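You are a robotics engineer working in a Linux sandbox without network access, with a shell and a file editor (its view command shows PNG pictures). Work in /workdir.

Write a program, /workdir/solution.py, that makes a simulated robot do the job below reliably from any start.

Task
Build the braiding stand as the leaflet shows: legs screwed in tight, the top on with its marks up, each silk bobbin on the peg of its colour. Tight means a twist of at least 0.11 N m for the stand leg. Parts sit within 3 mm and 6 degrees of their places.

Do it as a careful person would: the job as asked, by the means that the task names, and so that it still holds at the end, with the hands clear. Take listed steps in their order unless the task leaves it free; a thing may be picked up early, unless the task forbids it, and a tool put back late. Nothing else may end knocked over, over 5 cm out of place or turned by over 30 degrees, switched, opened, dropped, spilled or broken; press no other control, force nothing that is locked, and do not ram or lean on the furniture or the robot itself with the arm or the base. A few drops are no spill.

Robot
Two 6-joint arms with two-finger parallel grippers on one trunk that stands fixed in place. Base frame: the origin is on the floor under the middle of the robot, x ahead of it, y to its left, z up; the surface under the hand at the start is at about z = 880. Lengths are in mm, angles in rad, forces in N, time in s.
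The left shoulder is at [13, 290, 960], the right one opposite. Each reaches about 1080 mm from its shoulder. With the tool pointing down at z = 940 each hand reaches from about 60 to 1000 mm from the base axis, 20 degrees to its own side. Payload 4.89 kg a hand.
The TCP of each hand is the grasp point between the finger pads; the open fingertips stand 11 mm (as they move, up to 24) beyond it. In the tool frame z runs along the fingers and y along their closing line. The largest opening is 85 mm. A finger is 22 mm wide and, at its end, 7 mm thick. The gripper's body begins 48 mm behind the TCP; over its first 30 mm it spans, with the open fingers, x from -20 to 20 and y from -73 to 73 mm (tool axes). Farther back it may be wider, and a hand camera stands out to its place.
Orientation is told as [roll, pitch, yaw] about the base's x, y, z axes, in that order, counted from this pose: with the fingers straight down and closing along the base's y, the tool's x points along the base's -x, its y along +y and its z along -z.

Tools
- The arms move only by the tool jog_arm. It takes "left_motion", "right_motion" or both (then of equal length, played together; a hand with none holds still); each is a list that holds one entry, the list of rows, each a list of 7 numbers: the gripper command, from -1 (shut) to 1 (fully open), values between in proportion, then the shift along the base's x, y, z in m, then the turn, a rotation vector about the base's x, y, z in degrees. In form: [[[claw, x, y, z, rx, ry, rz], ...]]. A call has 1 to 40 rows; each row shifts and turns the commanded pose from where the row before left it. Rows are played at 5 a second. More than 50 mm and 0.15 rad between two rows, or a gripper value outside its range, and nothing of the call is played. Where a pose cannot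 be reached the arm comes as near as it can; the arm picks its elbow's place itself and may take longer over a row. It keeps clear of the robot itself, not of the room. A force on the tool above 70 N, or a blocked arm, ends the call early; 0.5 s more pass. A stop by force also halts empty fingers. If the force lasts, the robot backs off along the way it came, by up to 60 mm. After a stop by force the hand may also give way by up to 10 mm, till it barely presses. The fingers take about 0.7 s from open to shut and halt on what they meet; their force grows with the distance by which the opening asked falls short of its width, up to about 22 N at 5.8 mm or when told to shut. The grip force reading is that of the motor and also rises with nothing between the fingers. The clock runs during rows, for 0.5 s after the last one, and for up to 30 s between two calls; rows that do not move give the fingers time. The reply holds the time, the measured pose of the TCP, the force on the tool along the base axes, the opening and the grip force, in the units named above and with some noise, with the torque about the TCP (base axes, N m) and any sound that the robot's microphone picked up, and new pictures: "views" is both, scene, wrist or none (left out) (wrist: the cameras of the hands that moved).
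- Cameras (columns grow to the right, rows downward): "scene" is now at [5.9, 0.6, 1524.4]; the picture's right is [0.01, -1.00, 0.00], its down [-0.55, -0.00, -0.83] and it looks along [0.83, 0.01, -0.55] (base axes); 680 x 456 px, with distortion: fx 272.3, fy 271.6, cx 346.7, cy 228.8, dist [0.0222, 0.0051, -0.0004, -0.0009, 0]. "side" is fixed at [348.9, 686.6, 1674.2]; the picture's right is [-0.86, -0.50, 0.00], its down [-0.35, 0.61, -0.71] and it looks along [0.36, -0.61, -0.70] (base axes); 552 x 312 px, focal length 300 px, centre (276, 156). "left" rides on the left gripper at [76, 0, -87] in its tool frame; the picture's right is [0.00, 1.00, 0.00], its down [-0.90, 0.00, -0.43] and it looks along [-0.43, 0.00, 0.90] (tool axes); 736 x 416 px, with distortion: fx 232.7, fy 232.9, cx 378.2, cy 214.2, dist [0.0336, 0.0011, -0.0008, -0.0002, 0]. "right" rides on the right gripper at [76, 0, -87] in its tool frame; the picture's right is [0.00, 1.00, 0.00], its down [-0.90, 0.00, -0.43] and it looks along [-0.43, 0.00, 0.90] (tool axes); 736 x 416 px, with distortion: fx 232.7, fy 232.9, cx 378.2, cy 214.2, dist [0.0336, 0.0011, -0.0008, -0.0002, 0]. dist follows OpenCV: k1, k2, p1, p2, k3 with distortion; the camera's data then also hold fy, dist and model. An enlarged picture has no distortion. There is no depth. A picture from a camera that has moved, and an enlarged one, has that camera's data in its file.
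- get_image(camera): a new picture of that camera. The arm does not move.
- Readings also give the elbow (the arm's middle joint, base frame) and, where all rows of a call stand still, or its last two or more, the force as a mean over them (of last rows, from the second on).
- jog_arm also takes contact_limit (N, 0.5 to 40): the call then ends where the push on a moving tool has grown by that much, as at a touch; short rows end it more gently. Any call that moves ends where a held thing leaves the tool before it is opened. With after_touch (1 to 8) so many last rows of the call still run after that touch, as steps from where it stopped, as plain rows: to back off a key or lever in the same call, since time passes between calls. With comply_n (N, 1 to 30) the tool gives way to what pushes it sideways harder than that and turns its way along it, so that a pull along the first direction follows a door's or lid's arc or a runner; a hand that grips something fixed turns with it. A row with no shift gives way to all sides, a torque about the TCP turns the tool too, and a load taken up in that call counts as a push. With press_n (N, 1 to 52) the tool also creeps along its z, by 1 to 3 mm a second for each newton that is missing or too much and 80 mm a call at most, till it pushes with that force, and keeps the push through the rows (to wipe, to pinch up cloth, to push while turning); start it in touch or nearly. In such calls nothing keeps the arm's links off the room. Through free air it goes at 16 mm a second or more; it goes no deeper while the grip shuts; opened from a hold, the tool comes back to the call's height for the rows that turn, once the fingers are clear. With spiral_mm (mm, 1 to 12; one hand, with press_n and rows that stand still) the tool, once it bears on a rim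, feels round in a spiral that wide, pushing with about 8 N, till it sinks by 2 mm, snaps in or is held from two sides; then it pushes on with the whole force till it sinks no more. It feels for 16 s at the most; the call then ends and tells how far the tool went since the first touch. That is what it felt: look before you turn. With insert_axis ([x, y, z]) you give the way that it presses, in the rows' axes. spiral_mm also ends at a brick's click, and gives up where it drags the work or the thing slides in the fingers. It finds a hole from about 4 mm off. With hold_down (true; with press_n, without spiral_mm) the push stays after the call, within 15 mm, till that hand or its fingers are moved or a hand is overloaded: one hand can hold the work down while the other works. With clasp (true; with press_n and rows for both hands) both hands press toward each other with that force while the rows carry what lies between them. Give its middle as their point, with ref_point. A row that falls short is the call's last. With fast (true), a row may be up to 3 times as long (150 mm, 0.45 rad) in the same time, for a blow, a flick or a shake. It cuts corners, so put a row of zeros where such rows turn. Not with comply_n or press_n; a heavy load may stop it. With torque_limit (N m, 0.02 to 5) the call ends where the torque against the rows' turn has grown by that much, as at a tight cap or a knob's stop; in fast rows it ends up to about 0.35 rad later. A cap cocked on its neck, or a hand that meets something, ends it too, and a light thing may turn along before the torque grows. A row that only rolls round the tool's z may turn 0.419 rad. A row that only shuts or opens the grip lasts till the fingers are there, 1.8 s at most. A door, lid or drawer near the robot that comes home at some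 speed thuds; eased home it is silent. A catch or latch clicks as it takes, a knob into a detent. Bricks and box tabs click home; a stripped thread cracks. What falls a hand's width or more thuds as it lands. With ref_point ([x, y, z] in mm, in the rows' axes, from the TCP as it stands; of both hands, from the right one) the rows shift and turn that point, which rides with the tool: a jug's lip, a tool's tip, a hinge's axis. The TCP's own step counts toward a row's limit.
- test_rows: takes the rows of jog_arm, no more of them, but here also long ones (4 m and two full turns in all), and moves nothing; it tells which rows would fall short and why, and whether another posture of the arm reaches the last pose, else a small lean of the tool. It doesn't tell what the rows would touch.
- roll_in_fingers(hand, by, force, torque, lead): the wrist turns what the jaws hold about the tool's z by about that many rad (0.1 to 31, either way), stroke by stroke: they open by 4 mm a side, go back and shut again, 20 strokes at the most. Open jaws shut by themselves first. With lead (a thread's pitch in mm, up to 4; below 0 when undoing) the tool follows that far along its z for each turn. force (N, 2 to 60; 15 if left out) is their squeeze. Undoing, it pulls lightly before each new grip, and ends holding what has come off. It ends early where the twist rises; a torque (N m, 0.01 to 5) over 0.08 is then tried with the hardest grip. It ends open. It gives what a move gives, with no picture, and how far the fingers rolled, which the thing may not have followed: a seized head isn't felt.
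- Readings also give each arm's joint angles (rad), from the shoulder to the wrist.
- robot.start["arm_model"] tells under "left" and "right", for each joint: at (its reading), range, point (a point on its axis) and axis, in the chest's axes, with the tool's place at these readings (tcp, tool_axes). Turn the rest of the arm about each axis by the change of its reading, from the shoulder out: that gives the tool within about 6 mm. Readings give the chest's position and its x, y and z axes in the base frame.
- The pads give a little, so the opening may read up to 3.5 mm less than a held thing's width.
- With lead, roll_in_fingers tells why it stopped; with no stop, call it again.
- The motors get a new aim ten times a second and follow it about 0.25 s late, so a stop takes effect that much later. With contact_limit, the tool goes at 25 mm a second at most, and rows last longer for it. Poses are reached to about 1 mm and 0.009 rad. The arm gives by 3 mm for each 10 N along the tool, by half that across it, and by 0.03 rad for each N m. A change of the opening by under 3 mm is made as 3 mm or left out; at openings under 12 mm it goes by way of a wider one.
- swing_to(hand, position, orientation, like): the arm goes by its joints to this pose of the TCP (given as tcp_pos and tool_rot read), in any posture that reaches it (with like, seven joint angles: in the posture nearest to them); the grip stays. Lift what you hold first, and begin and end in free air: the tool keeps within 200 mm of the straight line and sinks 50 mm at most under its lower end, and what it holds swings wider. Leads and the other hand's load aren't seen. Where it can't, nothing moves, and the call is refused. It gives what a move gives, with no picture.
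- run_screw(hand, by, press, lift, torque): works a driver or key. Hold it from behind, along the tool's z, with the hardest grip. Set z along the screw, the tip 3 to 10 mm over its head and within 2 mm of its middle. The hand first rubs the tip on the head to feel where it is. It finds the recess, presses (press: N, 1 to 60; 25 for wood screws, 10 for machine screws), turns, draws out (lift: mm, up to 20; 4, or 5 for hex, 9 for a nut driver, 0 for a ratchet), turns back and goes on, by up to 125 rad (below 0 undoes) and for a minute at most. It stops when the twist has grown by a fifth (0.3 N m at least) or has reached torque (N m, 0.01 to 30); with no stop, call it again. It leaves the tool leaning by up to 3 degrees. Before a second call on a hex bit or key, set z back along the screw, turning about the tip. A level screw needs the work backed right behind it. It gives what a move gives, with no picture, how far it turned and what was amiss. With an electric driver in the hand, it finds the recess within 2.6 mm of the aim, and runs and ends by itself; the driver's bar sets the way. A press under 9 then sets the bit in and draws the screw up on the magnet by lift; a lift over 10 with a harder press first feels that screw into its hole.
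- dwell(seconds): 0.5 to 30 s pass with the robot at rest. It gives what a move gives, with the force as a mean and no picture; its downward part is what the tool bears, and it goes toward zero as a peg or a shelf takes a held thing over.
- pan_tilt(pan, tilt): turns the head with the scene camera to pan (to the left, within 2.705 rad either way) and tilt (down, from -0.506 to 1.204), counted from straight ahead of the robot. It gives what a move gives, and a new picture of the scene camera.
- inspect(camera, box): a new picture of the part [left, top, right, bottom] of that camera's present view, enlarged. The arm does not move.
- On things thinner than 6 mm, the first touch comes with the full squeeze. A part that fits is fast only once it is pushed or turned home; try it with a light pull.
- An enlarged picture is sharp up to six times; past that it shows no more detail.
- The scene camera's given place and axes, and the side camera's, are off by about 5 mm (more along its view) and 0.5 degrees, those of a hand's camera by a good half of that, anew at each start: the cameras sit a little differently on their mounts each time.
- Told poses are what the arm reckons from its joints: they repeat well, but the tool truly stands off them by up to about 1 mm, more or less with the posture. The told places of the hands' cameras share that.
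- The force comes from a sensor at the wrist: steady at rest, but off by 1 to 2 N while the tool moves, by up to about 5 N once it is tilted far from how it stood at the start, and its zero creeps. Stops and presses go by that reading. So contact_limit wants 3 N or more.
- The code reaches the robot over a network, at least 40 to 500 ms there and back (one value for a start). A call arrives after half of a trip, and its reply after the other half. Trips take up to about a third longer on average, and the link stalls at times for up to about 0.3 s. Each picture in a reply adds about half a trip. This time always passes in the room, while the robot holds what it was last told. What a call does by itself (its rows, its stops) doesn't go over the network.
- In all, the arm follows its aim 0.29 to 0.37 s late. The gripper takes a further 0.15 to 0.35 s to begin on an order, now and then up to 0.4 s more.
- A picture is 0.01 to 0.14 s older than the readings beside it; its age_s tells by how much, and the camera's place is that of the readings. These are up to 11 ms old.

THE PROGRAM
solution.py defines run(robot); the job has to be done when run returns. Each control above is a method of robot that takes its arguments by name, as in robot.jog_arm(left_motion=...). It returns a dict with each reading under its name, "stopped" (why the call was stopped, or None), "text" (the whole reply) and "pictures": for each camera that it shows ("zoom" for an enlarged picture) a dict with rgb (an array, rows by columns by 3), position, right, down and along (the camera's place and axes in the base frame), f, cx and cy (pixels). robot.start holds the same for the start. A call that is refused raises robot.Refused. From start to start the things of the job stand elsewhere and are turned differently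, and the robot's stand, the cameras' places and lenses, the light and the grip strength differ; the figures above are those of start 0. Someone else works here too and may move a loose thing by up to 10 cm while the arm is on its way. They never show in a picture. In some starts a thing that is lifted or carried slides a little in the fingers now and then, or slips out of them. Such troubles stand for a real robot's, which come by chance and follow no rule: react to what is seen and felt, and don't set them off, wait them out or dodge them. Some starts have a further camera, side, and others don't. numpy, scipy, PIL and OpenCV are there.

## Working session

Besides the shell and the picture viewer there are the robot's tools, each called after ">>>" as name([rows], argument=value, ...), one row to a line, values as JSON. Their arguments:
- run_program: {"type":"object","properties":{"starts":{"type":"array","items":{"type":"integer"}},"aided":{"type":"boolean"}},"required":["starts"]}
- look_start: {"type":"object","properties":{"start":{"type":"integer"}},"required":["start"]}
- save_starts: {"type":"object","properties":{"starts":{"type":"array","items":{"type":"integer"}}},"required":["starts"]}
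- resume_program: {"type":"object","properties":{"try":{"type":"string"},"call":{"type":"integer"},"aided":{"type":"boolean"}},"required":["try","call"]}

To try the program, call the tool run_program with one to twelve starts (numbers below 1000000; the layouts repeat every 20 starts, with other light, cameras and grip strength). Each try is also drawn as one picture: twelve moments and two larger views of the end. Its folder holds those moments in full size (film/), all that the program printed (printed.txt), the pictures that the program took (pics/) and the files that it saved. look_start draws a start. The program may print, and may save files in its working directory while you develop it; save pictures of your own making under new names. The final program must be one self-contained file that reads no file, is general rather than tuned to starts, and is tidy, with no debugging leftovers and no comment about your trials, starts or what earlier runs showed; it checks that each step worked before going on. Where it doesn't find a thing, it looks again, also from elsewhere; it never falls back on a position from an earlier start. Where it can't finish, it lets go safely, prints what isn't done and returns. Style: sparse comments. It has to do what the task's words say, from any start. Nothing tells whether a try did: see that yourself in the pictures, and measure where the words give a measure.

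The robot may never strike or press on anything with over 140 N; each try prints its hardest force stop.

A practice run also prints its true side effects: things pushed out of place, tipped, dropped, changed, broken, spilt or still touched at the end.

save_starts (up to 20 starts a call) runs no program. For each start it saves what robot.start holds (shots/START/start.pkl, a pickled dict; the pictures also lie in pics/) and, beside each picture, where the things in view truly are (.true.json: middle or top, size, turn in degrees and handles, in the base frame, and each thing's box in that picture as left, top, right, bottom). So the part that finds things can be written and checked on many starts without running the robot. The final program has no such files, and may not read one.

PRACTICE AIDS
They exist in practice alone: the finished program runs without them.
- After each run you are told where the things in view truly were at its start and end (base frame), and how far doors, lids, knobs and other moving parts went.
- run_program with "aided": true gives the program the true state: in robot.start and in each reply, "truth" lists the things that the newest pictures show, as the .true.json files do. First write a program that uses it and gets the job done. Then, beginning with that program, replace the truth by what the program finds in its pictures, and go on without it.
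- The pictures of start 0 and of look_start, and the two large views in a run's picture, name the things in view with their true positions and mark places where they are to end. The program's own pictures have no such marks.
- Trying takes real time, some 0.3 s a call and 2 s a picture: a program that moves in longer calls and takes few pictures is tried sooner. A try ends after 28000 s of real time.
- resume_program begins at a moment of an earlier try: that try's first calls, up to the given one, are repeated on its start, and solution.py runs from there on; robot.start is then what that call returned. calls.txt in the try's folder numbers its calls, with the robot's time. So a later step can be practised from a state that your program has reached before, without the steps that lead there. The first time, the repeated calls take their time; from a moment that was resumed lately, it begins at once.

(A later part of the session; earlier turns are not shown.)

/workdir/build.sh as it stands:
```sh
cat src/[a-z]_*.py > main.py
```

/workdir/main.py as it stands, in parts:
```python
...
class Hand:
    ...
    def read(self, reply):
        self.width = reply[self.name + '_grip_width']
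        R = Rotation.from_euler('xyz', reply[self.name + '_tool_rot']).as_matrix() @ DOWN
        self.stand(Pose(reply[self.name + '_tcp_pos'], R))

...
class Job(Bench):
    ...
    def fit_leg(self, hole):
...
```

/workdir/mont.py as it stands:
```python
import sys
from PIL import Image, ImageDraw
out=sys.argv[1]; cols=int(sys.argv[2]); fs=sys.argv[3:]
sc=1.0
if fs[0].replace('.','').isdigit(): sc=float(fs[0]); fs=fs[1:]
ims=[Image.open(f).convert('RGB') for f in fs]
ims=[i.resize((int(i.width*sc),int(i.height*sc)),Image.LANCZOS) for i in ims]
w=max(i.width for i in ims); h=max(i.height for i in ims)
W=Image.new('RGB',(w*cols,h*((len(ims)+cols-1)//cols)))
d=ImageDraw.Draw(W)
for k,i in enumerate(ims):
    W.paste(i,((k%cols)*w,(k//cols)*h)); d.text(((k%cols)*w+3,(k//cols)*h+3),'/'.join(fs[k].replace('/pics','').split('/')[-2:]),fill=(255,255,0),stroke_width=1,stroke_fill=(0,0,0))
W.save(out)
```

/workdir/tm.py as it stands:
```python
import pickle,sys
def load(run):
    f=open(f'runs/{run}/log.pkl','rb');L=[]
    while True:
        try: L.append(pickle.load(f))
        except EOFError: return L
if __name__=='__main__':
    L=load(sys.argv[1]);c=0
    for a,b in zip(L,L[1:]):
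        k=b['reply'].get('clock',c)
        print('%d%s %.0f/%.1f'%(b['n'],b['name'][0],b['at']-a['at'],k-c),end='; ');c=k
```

```bash
cd /workdir; fs=""; for n in $(seq 228 239); do f=$(ls runs/017_start$n/pics/*_zoom.png | sort | tail -1); fs="$fs $f"; done; python3 mont.py v/m017.png 4 0.6 $fs; md5sum solution.py runs/017_start228/solution.py; grep -H Trouble runs/01[67]_*/printed.txt
```

```text
491c67cfb72d86665d99c485c7b2f9fc  solution.py
491c67cfb72d86665d99c485c7b2f9fc  runs/017_start228/solution.py
runs/016_start216/printed.txt:Trouble: the green bobbin slipped out of the fingers
runs/016_start221/printed.txt:Trouble: the red bobbin slipped out of the fingers
runs/016_start222/printed.txt:Trouble: the yellow bobbin slipped out of the fingers
runs/016_start223/printed.txt:Trouble: the red bobbin slipped out of the fingers
runs/016_start223/printed.txt:Trouble: the yellow bobbin slipped out of the fingers
runs/016_start227/printed.txt:Trouble: the yellow bobbin slipped out of the fingers
runs/017_start237/printed.txt:Trouble: the red bobbin slipped out of the fingers
runs/017_start237/printed.txt:Trouble: the blue bobbin slipped out of the fingers
```

View /workdir/v/m017.png

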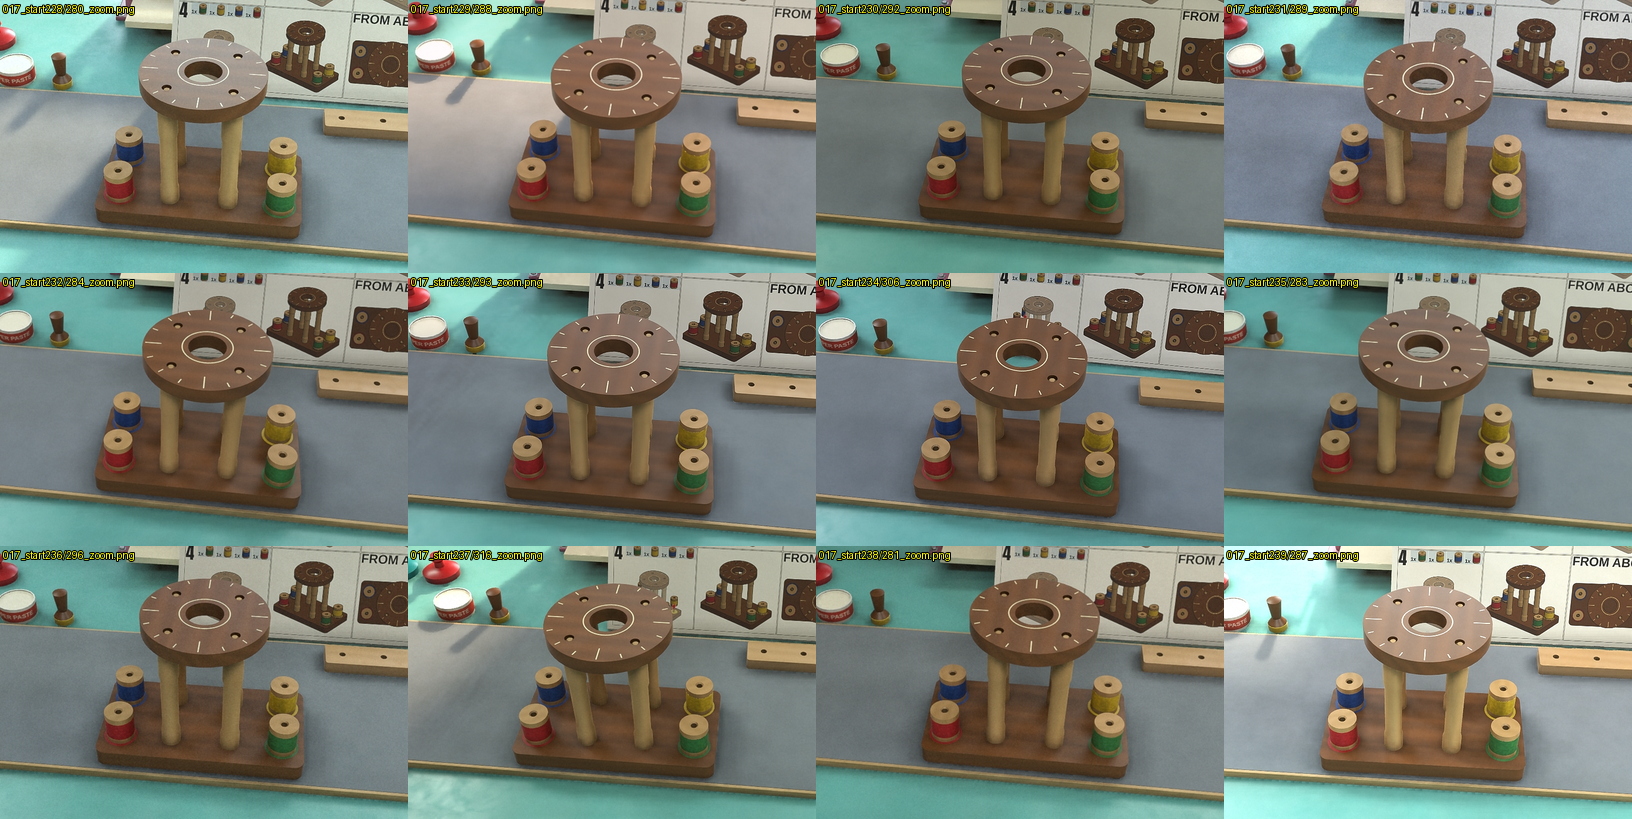

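```bash
cd /workdir; grep -n "def screw\|def tighten\|torque" solution.py | head -30; cat tq.py; cat mkdev.sh; wc -l devtail.py
```

```text
329:    torque = 0.17  # N m, with a margin over the 0.11 that count as tight
1621:                            torque_limit=Leg.torque)
1627:    def screw(self, hand, leg, hole):
1628:        """Turns the leg in, stroke by stroke; True once two strokes in a row have met the tightening torque."""
# final twist of every screwing (reading at the stop minus the reading with open fingers), and sounds
import sys,glob,numpy as np,re,collections
from tm import load
vals=[];sounds=collections.Counter()
for pat in sys.argv[1:]:
  for run in sorted(glob.glob('runs/'+pat+'*')):
    run=run[5:];L=[l for l in load(run) if l['name']=='jog_arm' and 'refused' not in l['reply']];idle=0;out=[]
    for a,b,c in zip(L,L[1:],L[2:]+[None]):
        k=next(k for k in a['kw'] if k.endswith('_motion'));h=k[:-7];r=a['reply']
        for line in r['text'].split('\n'):
            if re.search('sound|crack|click|thud|heard',line): sounds[re.sub(r'[\d.]+','#',line)[:90]]+=1
        if 31<r[h+'_grip_width']<35: idle=r[h+'_torque'][2]
        if 'torque_limit' in a['kw'] and k in b['kw'] and b['reply'][h+'_grip_width']>40:
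            out.append((round(abs(r[h+'_torque'][2]-idle),2),bool(r['stopped'])))
    vals+=out
    if any(v<0.14 for v,_ in out): print(run,out)
v=np.array([v for v,_ in vals]);print(len(v),np.percentile(v,[0,5,50,95,100]),sum(s for _,s in vals));print(sounds)
sh build.sh; cat main.py devtail.py > solution.py
104 devtail.py
```

```bash
cd /workdir; n=$(grep -n "def screw" solution.py | head -1 | cut -d: -f1); sed -n "$((n-5)),$((n+85))p" solution.py; sed -n '/^def run/,$p' solution.py
```

```text
        leg.screwed += before - hand.arm.twist(hand.pose)
        leg.seat = Pose(hole + Z * max(0, Leg.loose_height - leg.screwed * Leg.lead))
        leg.pose = self.base.pose @ leg.seat
        return bool(stopped)

    def screw(self, hand, leg, hole):
        """Turns the leg in, stroke by stroke; True once two strokes in a row have met the tightening torque."""
        hand.load, stops = None, 0
        self.stroke(hand, leg, hole, min(hand.arm.twist(hand.aim) + TWIST, 3), 0.14)
        for _ in range(12):
            hand.fingers(33)
            twist = hand.arm.twist(hand.aim)
            back = max(0, min(2 * TWIST, max(Leg.travel + 2.5 - leg.screwed, 3)) - TWIST - twist)
            upright = Pose(leg.pose(Leg.in_line[0].t[0]), swing(hand.aim.axis, -Z) @ hand.aim.R)
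            rows = int(abs(back) / 0.41) + 1
            hand.play(hand.line(hand.aim, upright, 10)
                      + [Pose(upright.t, turn(Z * back * k / rows) @ upright.R) for k in range(1, rows + 1)])
            hand.fingers(0)
            if abs(hand.width - 23.5) > 4:
                leg.lose()
                raise Trouble('the leg has left the fingers')
            stops = stops + 1 if self.stroke(hand, leg, hole, hand.arm.twist(hand.aim) + TWIST, 0.41) else 0
            if stops == 2:
                return True
            if leg.screwed > Leg.travel + 8:
                break
        return False

    def fit_leg(self, hole):
        seats = seats_at(hole + Z * Leg.loose_height)
        spot = self.base.pose(hole)
        spare = [leg for leg in self.legs if not leg.done]
        if not any(leg.pose for leg in spare):
            self.find(spare[0])
        leg = min((leg for leg in spare if leg.pose),
                  key=lambda leg: (not self.holder(leg), length(leg.pose.t - spot) > 10 or leg.pose.tilt > 0.2,
                                   leg.attempts // 3 * (length(leg.centre - self.base.pose.t) > 200),
                                   leg.pose.tilt < 0.2, length(leg.pose.t - spot)))
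        leg.attempts += 1
        hand = None
        if self.holder(leg) or length(leg.pose.t - spot) > 10 or leg.pose.tilt > 0.2:
            hand, seat = self.bring(leg, seats)
            leg.screwed = 0.0
            if hand.grip.axis[2] > -0.99:
                self.let_go(hand, leg)
                hand = None
        hand = hand or self.pick(leg, [self.base.pose @ seat for seat in seats], Leg.in_line)
        tight = self.screw(hand, leg, hole)
        self.let_go(hand, leg)
        views = [hand.look(leg.pose(leg.balls[:, :3]), 25), hand.look(spot, 100)]
        self.sight_base(views[1:])
        leg.seat = None
        if not self.refit(leg, views, spread(2, 3, 0.01), spread(6, 6, 0.1, 0.1)):
            leg.lose()
            raise Trouble('the leg is not seen in its hole')
        if not (tight and self.sits(leg, Pose(hole), 4 if abs(leg.screwed - Leg.travel) < 2 else 2.5)):
            leg.screwed = np.clip((Leg.loose_height - self.base.pose.local(leg.pose.t)[2]) / Leg.lead, 0, Leg.travel)
            raise Trouble('the leg is not screwed down')
        self.fix(leg, Pose(hole))

    # the top and the bobbins

    def sits(self, part, seat, tolerance=2.5):
        pose = self.base.pose @ seat
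        return length(part.centre - pose(part.middle)) < tolerance and abs(part.pose.axis @ pose.axis) > 0.997

    def fix(self, part, seat):
        part.seat, part.pose, part.done = seat, self.base.pose @ seat, True

    def fit(self, part, seats):
        if not part.pose:
            self.find(part)
        if self.holder(part) or not self.sits(part, seats[0], 6):
            hand, seat = self.bring(part, seats)
            self.let_go(hand, part)
            self.sight(hand, part)
            if not self.sits(part, seat):
                raise Trouble(f'the {part.name} does not sit in its place')
        self.fix(part, min(seats, key=lambda seat: apart(self.base.pose @ seat, part.pose)))

    def review(self):
        """Checks the top and the bobbins once more, with the hands clear."""
        view = self.tile(self.base.pose.t + Z * 70)
        for part in (self.top, *self.bobbins):
            if part.done:
                pose, score = locate([self.unblocked(view, part)], part, part.pose, spread(4, 3, 0.01), tries=3)
                if score < 0.55 or length(pose(part.middle) - part.centre) > 8:
                    part.lose()

    # the whole

def run(robot):
    job = Job(robot)
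    job.build()
    job.surveyed = False
    job.persist(job.put_away, attempts=3)
    left = [part.name for part in job.loose if not part.done]
    print('Not in place: ' + ', '.join(left) if left else 'The stand is built.')
```

```bash
cd /workdir; cat devtail.py | head -60; sed -n 1608,1626p solution.py; python3 tq.py 014_ | tail -8
```

```text
# ================================================================ development logging
import pickle, time, sys, traceback
np.set_printoptions(precision=2, suppress=True, linewidth=200)
LIMIT, CLOCK = 14, 1300
INJECT = False
_S = dict(truth=[], clock=0, n=0, out=None, job=None)
def say(*a):
    print('%4d %6.1f' % (_S['n'], _S['clock']), *a, file=_S['out'] or sys.stdout, flush=True)
class Logged:
    def __init__(s, robot):
        s.robot = robot; s.start = robot.start; s.Refused = robot.Refused; s.f = open('log.pkl', 'wb')
        s.dump('start', {}, robot.start)
    def dump(s, name, kw, r):
        pickle.dump(dict(n=_S['n'], name=name, kw=kw, at=time.time(), reply={k: (v if k != 'pictures' else {a: {x: y for x, y in b.items() if x != 'rgb'} for a, b in v.items()}) for k, v in r.items()}), s.f); s.f.flush()
    def __getattr__(s, name):
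        def call(**kw):
            _S['n'] += 1
            if _S['clock'] > CLOCK: raise RuntimeError('too long')
            if name == 'jog_arm' and _S.get('drop'):
                key = next(k for k in kw if k.endswith('_motion')); rows = [list(w) for w in kw[key][0]]; k, claw = _S.pop('drop'); k = int(k * len(rows))
                rows = (rows + [[-1, 0, 0, 0, 0, 0, 0]] * 4)[:min(40, k + 4)]
                for w in rows[max(0, min(k, 36) - 1):]: w[0] = claw
                say('INJECTED DROP at row', k, 'of', len(kw[key][0]))
                s.jog_arm(**{key: [rows]}); r = dict(s.jog_arm(**{key: [[[-1, 0, 0, 0, 0, 0, 0]] * 2]})); r['stopped'] = 'injected'
                return r
            try: r = getattr(s.robot, name)(**kw)
            except s.Refused as e:
                say('REFUSED', name, e); s.dump(name, kw, dict(refused=str(e))); raise
            s.dump(name, kw, r); seen(name, kw, r)
            return r
        return call
def seen(name, kw, r):
    _S['clock'] = r.get('clock', _S['clock'])
    t = r.get('truth')
    if t: _S['truth'] = t['things'] if isinstance(t, dict) else t
    if name == 'jog_arm':
        h = 'left' if 'left_motion' in kw else 'right'
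        ex = [l for l in r['text'].split('\n') if l and not l.startswith(('left_', 'right_', 'chest', 'head', 'clock', 'left j', 'right j', 'stopped'))]
        say('    jog', h[0], len(kw[h + '_motion'][0]), np.array(r[h + '_tcp_pos']), 'q%.2f' % r[h + '_joint angles'][6], 'F', np.array(r[h + '_force']), 'Tz', r[h + '_torque'][2], 'w', r[h + '_grip_width'], (r['stopped'] or '')[:90], str(ex)[:150] if ex else '')
def err(part, pose):
    name = {Top: 'round stand top', Bobbin: 'silk bobbin', Leg: 'stand leg', Base: 'braiding stand base', Tenons: 'braiding stand base'}.get(type(part))
    c = pose({Leg: Z * 78, Base: Z, Tenons: Z}.get(type(part), part.middle))
    ts = [t for t in _S['truth'] if t['name'] == name]
    s = '%s tilt %.1f yaw %.1f' % (c.round(1), np.degrees(pose.tilt), np.degrees(pose.yaw))
    if ts:
        t = min(ts, key=lambda t: length(t['centre'] - c)); s += ' ERR %s (tilt %s yaw %s)' % ((c - t['centre']).round(1), t['tilt'], t['yaw'])
    return s
_locate = locate
def locate(views, part, guess, doubt, *a, **k):
    pose, score = _locate(views, part, guess, doubt, *a, **k)
    say('      locate', part.name, '%.2f' % score, 'moved %.1f' % length(pose(part.middle) - guess(part.middle)), err(part, pose))
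    return pose, score
def _trace(cls, name):
    f = getattr(cls, name)
    def g(self, *a, **k):
        _S['job'] = self
        if name == 'note':
            _S['notes'] = _S.get('notes', 0) + 1
                self.make_room(part)
        return self.carry(part, self.base, seats)

    # the legs

    def stroke(self, hand, leg, hole, angle, step):
        """Turns the gripped leg clockwise under a light push; True if the twist stopped it."""
        centre, angles = self.base.pose(hole), [0.0]
        while angles[-1] < angle - 0.01:
            slow = leg.screwed + angles[-1] + step > Leg.travel - 2
            angles.append(min(angle, angles[-1] + (0.11 if slow else step)))
        start, before = Pose(-centre) @ hand.aim, hand.arm.twist(hand.pose)
        stopped = hand.play([level(centre - Z * (1.5 + a * Leg.lead), -a) @ start for a in angles[:40]],
                            torque_limit=Leg.torque)
        leg.screwed += before - hand.arm.twist(hand.pose)
        leg.seat = Pose(hole + Z * max(0, Leg.loose_height - leg.screwed * Leg.lead))
        leg.pose = self.base.pose @ leg.seat
        return bool(stopped)

014_start132 [(0.21, True), (0.16, True), (0.13, True), (0.17, True)]
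48 [0.13 0.15 0.19 0.21 0.22] 48
Counter({'heard: thud': 9})
```

```bash
cd /workdir; cp solution.py final_solution.py; cat main.py > solution.py; cat >> solution.py <<'EOF'


_run = run
class _Measured:
    def __init__(s, robot):
        s.robot, s.start, s.Refused, s.idle, s.twists = robot, robot.start, robot.Refused, {}, []
    def __getattr__(s, name):
        def call(**kw):
            r = getattr(s.robot, name)(**kw)
            if name == 'jog_arm':
                h = 'left' if 'left_motion' in kw else 'right'
                if 31 < r[h + '_grip_width'] < 35: s.idle[h] = r[h + '_torque'][2]
                if 'torque_limit' in kw and r['stopped']:
                    s.twists.append(round(abs(r[h + '_torque'][2] - s.idle.get(h, 0)), 3))
            return r
        return call
def run(robot):
    m = _Measured(robot); fit_leg = Job.fit_leg
    def logged(self, hole):
        m.twists = []
        fit_leg(self, hole)
        print('hole', hole[:2], 'twist held after each stop, N m:', m.twists, flush=True)
        if all(leg.done for leg in self.legs): raise SystemExit('measured')
    Job.fit_leg = logged
    _run(m)
EOF
python3 -c "import ast;ast.parse(open('solution.py').read())"; md5sum final_solution.py
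```

```text
491c67cfb72d86665d99c485c7b2f9fc  final_solution.py
```

>>> run_program(starts=[229,232,237,239], aided=true)

```text
start 229: the program crashed; ended at 389 s after 164 calls; force stops 0; side effects: none; picture: runs/018_start229/film.png
truly, at the start (base frame, mm): round stand top middle [580.0, 348.0, 901.0], turned 121.0 degrees; silk bobbin middle [665.0, -78.0, 912.0], turned -46.0 degrees; silk bobbin middle [650.0, -231.0, 912.0], turned 90.0 degrees; silk bobbin middle [659.0, 91.0, 912.0], turned -134.0 degrees; silk bobbin middle [718.0, 218.0, 912.0], turned -78.0 degrees; stand leg middle [720.0, -125.0, 988.0], turned -90.0 degrees; stand leg middle [720.0, -185.0, 988.0], turned -90.0 degrees; stand leg middle [720.0, -245.0, 988.0], turned -90.0 degrees; stand leg middle [720.0, -305.0, 988.0], turned -90.0 degrees; braiding stand base middle [552.0, 65.0, 917.0], turned -90.0 degrees; braiding stand board middle [620.0, 65.0, 895.0], turned -90.0 degrees; leaflet middle [880.0, -78.0, 1013.0], turned -90.0 degrees; bag sealer plug middle [693.0, -570.0, 965.0], turned -90.0 degrees; yellow t-shirt middle [889.0, -388.0, 918.0], its own corners (two of the hem, then the upper outer ends) [[807.0, -396.0, 886.0], [873.0, -383.0, 886.0], [937.0, -486.0, 886.0], [831.0, -320.0, 886.0]], the middle of its top edge [969.0, -409.0, 886.0], 19% lying open; sewing basket middle [880.0, -402.0, 925.0], turned -90.0 degrees; paste dauber middle [800.0, 320.0, 909.0], turned 90.0 degrees
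truly, at the end (base frame, mm): round stand top middle [580.0, 348.0, 901.0], turned 121.0 degrees; silk bobbin middle [665.0, -78.0, 912.0], turned -46.0 degrees; silk bobbin middle [650.0, -231.0, 912.0], turned 90.0 degrees; silk bobbin middle [659.0, 91.0, 912.0], turned -134.0 degrees; silk bobbin middle [718.0, 218.0, 912.0], turned -78.0 degrees; stand leg middle [589.0, 102.0, 994.0], turned -10.0 degrees; stand leg middle [515.0, 102.0, 994.0], turned -24.0 degrees; stand leg middle [589.0, 28.0, 994.0], turned -55.0 degrees; stand leg middle [515.0, 28.0, 994.0], turned -54.0 degrees; braiding stand base middle [552.0, 65.0, 917.0], turned -90.0 degrees; braiding stand board middle [620.0, 65.0, 895.0], turned -90.0 degrees; rubber stamp middle [420.0, 710.0, 919.0], turned -90.0 degrees; repair ticket middle [320.0, 710.0, 881.0], turned -90.0 degrees; gummed tape dispenser lever middle [455.0, 872.0, 1066.0], turned to -0.0 degrees (shut 0.0, open 65.0); leaflet middle [880.0, -78.0, 1013.0], turned -90.0 degrees; ink pad middle [600.0, 710.0, 888.0], turned -90.0 degrees
truly, parts that move: gummed tape dispenser lever turns from 0 (shut) to 65 (open) degrees: -0 at the start, -0 to -0 on the way, -0 at the end; packing table top center drawer slides from 0 (shut) to 288 (open) mm: 0 at the start, 0 to 0 on the way, 0 at the end
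hole [37. 37.] twist held after each stop, N m: [0.19, 0.2]
hole [-37.  37.] twist held after each stop, N m: [0.16, 0.19]
hole [ 37. -37.] twist held after each stop, N m: [0.14, 0.2]
hole [-37. -37.] twist held after each stop, N m: [0.23, 0.19]
measured

start 232: the program crashed; ended at 443 s after 164 calls; force stops 0; side effects: none; picture: runs/018_start232/film.png
truly, at the start (base frame, mm): round stand top middle [614.0, 338.0, 901.0], turned -63.0 degrees; silk bobbin middle [729.0, -118.0, 912.0], turned 100.0 degrees; silk bobbin middle [582.0, -173.0, 912.0], turned 111.0 degrees; silk bobbin middle [578.0, -260.0, 912.0], turned 58.0 degrees; silk bobbin middle [726.0, -11.0, 912.0], turned -65.0 degrees; stand leg middle [720.0, -175.0, 988.0], turned -90.0 degrees; stand leg middle [720.0, -235.0, 988.0], turned -90.0 degrees; stand leg middle [720.0, -295.0, 988.0], turned -90.0 degrees; stand leg middle [720.0, -355.0, 988.0], turned -90.0 degrees; braiding stand base middle [552.0, 15.0, 917.0], turned -90.0 degrees; braiding stand board middle [620.0, 15.0, 895.0], turned -90.0 degrees
truly, at the end (base frame, mm): round stand top middle [614.0, 338.0, 901.0], turned -63.0 degrees; silk bobbin middle [729.0, -118.0, 912.0], turned 100.0 degrees; silk bobbin middle [582.0, -173.0, 912.0], turned 111.0 degrees; silk bobbin middle [578.0, -260.0, 912.0], turned 58.0 degrees; silk bobbin middle [726.0, -11.0, 912.0], turned -65.0 degrees; stand leg middle [588.0, 54.0, 994.0], turned -11.0 degrees; stand leg middle [514.0, 53.0, 994.0], turned -55.0 degrees; stand leg middle [589.0, -20.0, 994.0], turned -53.0 degrees; stand leg middle [515.0, -21.0, 994.0], turned -56.0 degrees; braiding stand base middle [551.0, 17.0, 917.0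], turned -89.0 degrees; braiding stand board middle [620.0, 15.0, 895.0], turned -90.0 degrees; rubber stamp middle [420.0, 660.0, 919.0], turned -90.0 degrees; repair ticket middle [320.0, 660.0, 881.0], turned -90.0 degrees; gummed tape dispenser lever middle [455.0, 822.0, 1066.0], turned to -0.0 degrees (shut 0.0, open 65.0); leaflet middle [880.0, -128.0, 1013.0], turned -90.0 degrees; ink pad middle [600.0, 660.0, 888.0], turned -90.0 degrees
truly, parts that move: bag sealer arm turns from 20 (shut) to 0 (open) degrees: 20 at the start, 20 to 20 on the way, 20 at the end; gummed tape dispenser lever turns from 0 (shut) to 65 (open) degrees: -0 at the start, -0 to -0 on the way, -0 at the end; packing table top center drawer slides from 0 (shut) to 288 (open) mm: 0 at the start, 0 to 0 on the way, 0 at the end
hole [37. 37.] twist held after each stop, N m: [0.16, 0.18]
hole [-37.  37.] twist held after each stop, N m: [0.14, 0.14]
hole [ 37. -37.] twist held after each stop, N m: [0.17, 0.19]
hole [-37. -37.] twist held after each stop, N m: [0.18, 0.21]
measured

start 237: the program crashed; ended at 400 s after 166 calls; force stops 0; side effects: none; picture: runs/018_start237/film.png
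truly, at the start (base frame, mm): round stand top middle [639.0, 496.0, 901.0], turned -69.0 degrees; silk bobbin middle [661.0, 30.0, 912.0], turned -46.0 degrees; silk bobbin middle [663.0, -42.0, 912.0], turned 77.0 degrees; silk bobbin middle [757.0, 330.0, 912.0], turned 80.0 degrees; silk bobbin middle [691.0, 125.0, 912.0], turned -54.0 degrees; stand leg middle [720.0, -25.0, 988.0], turned -90.0 degrees; stand leg middle [720.0, -85.0, 988.0], turned -90.0 degrees; stand leg middle [720.0, -145.0, 988.0], turned -90.0 degrees; stand leg middle [720.0, -205.0, 988.0], turned -90.0 degrees; bag sealer arm middle [410.0, -684.0, 1020.0], turned to 20.0 degrees (shut 20.0, open 0.0); bag sealer middle [372.0, -710.0, 927.0], turned -90.0 degrees; braiding stand base middle [552.0, 165.0, 917.0], turned -90.0 degrees; button packet middle [310.0, -470.0, 883.0], turned -90.0 degrees; bag sealer cord middle [556.0, -604.0, 887.0]; bag sealer timer dial middle [380.0, -830.0, 912.0], turned to 0.0 degrees (shut 0.0, open 210.0); braiding stand board middle [620.0, 165.0, 895.0], turned -90.0 degrees
truly, at the end (base frame, mm): round stand top middle [639.0, 496.0, 901.0], turned -69.0 degrees; silk bobbin middle [661.0, 30.0, 912.0], turned -46.0 degrees; silk bobbin middle [663.0, -42.0, 912.0], turned 77.0 degrees; silk bobbin middle [757.0, 330.0, 912.0], turned 80.0 degrees; silk bobbin middle [691.0, 125.0, 912.0], turned -54.0 degrees; stand leg middle [587.0, 200.0, 994.0], turned -55.0 degrees; stand leg middle [513.0, 201.0, 994.0], turned -58.0 degrees; stand leg middle [587.0, 126.0, 994.0], turned -54.0 degrees; stand leg middle [513.0, 127.0, 994.0], turned -55.0 degrees; braiding stand base middle [550.0, 164.0, 917.0], turned -90.0 degrees; braiding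 stand board middle [620.0, 165.0, 895.0], turned -90.0 degrees; leaflet middle [880.0, 22.0, 1013.0], turned -90.0 degrees; rubber stamp middle [420.0, 810.0, 919.0], turned -90.0 degrees; repair ticket middle [320.0, 810.0, 881.0], turned -90.0 degrees; packing table top center drawer middle [441.0, 150.0, 677.0], slid to 0.0 (shut 0.0, open 288.0)
truly, parts that move: bag sealer arm turns from 20 (shut) to 0 (open) degrees: 20 at the start, 20 to 20 on the way, 20 at the end; bag sealer timer dial turns from 0 (shut) to 210 (open) degrees: 0 at the start, 0 to 0 on the way, 0 at the end; packing table top center drawer slides from 0 (shut) to 288 (open) mm: 0 at the start, 0 to 0 on the way, 0 at the end; button press ram slides from 0 (shut) to 44 (open) mm: -0 at the start, -0 to -0 on the way, -0 at the end; button press die tray slides from 0 (shut) to 85 (open) mm: 0 at the start, 0 to 0 on the way, 0 at the end
hole [37. 37.] twist held after each stop, N m: [0.14, 0.17]
hole [-37.  37.] twist held after each stop, N m: [0.19, 0.19]
hole [ 37. -37.] twist held after each stop, N m: [0.2, 0.2]
hole [-37. -37.] twist held after each stop, N m: [0.17, 0.19]
measured

start 239: the program crashed; ended at 465 s after 174 calls; force stops 0; side effects: none; picture: runs/018_start239/film.png
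truly, at the start (base frame, mm): round stand top middle [699.0, 353.0, 901.0], turned -156.0 degrees; silk bobbin middle [858.0, 143.0, 897.0], turned -85.0 degrees; silk bobbin middle [679.0, -280.0, 912.0], turned 96.0 degrees; silk bobbin middle [617.0, -168.0, 912.0], turned 47.0 degrees; silk bobbin middle [663.0, 190.0, 912.0], turned 6.0 degrees; stand leg middle [770.0, -175.0, 988.0], turned -90.0 degrees; stand leg middle [770.0, -235.0, 988.0], turned -90.0 degrees; stand leg middle [770.0, -295.0, 988.0], turned -90.0 degrees; stand leg middle [770.0, -355.0, 988.0], turned -90.0 degrees; bag sealer arm middle [460.0, -834.0, 1020.0], turned to 20.0 degrees (shut 20.0, open 0.0); button packet middle [360.0, -620.0, 883.0], turned -90.0 degrees; bag sealer middle [422.0, -860.0, 927.0], turned -90.0 degrees; braiding stand base middle [602.0, 15.0, 917.0], turned -90.0 degrees; bag sealer cord middle [606.0, -754.0, 887.0]; bag sealer plug middle [743.0, -620.0, 965.0], turned -90.0 degrees; braiding stand board middle [670.0, 15.0, 895.0], turned -90.0 degrees
truly, at the end (base frame, mm): round stand top middle [699.0, 353.0, 901.0], turned -156.0 degrees; silk bobbin middle [858.0, 143.0, 897.0], turned -85.0 degrees; silk bobbin middle [679.0, -280.0, 912.0], turned 96.0 degrees; silk bobbin middle [617.0, -168.0, 912.0], turned 47.0 degrees; silk bobbin middle [663.0, 190.0, 912.0], turned 6.0 degrees; stand leg middle [639.0, 53.0, 994.0], turned -23.0 degrees; stand leg middle [565.0, 53.0, 994.0], turned -84.0 degrees; stand leg middle [639.0, -21.0, 994.0], turned -53.0 degrees; stand leg middle [565.0, -21.0, 994.0], turned -54.0 degrees; braiding stand base middle [602.0, 16.0, 917.0], turned -90.0 degrees; braiding stand board middle [670.0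, 15.0, 895.0], turned -90.0 degrees; repair ticket middle [370.0, 660.0, 881.0], turned -90.0 degrees; rubber stamp middle [470.0, 660.0, 919.0], turned -90.0 degrees; gummed tape dispenser lever middle [505.0, 822.0, 1066.0], turned to -0.0 degrees (shut 0.0, open 65.0); leaflet middle [930.0, -128.0, 1013.0], turned -90.0 degrees; packing table top center drawer middle [491.0, 0.0, 677.0], slid to 0.0 (shut 0.0, open 288.0)
truly, parts that move: bag sealer arm turns from 20 (shut) to 0 (open) degrees: 20 at the start, 20 to 20 on the way, 20 at the end; gummed tape dispenser lever turns from 0 (shut) to 65 (open) degrees: -0 at the start, -0 to -0 on the way, -0 at the end; packing table top center drawer slides from 0 (shut) to 288 (open) mm: 0 at the start, 0 to 0 on the way, 0 at the end
hole [37. 37.] twist held after each stop, N m: [0.17, 0.21]
hole [-37.  37.] twist held after each stop, N m: [0.18, 0.2]
hole [ 37. -37.] twist held after each stop, N m: [0.21, 0.19]
hole [-37. -37.] twist held after each stop, N m: [0.19, 0.22]
measured
```

```bash
cd /workdir; cp final_solution.py solution.py; md5sum solution.py runs/016_start216/solution.py runs/017_start239/solution.py; grep -n "open(\|pickle\|truth\|import " solution.py; python3 -c "import solution; print(callable(solution.run))"
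```

```text
491c67cfb72d86665d99c485c7b2f9fc  solution.py
491c67cfb72d86665d99c485c7b2f9fc  runs/016_start216/solution.py
491c67cfb72d86665d99c485c7b2f9fc  runs/017_start239/solution.py
5:import copy
6:import heapq
8:import cv2
9:import numpy as np
10:from scipy.spatial.transform import Rotation
True
```

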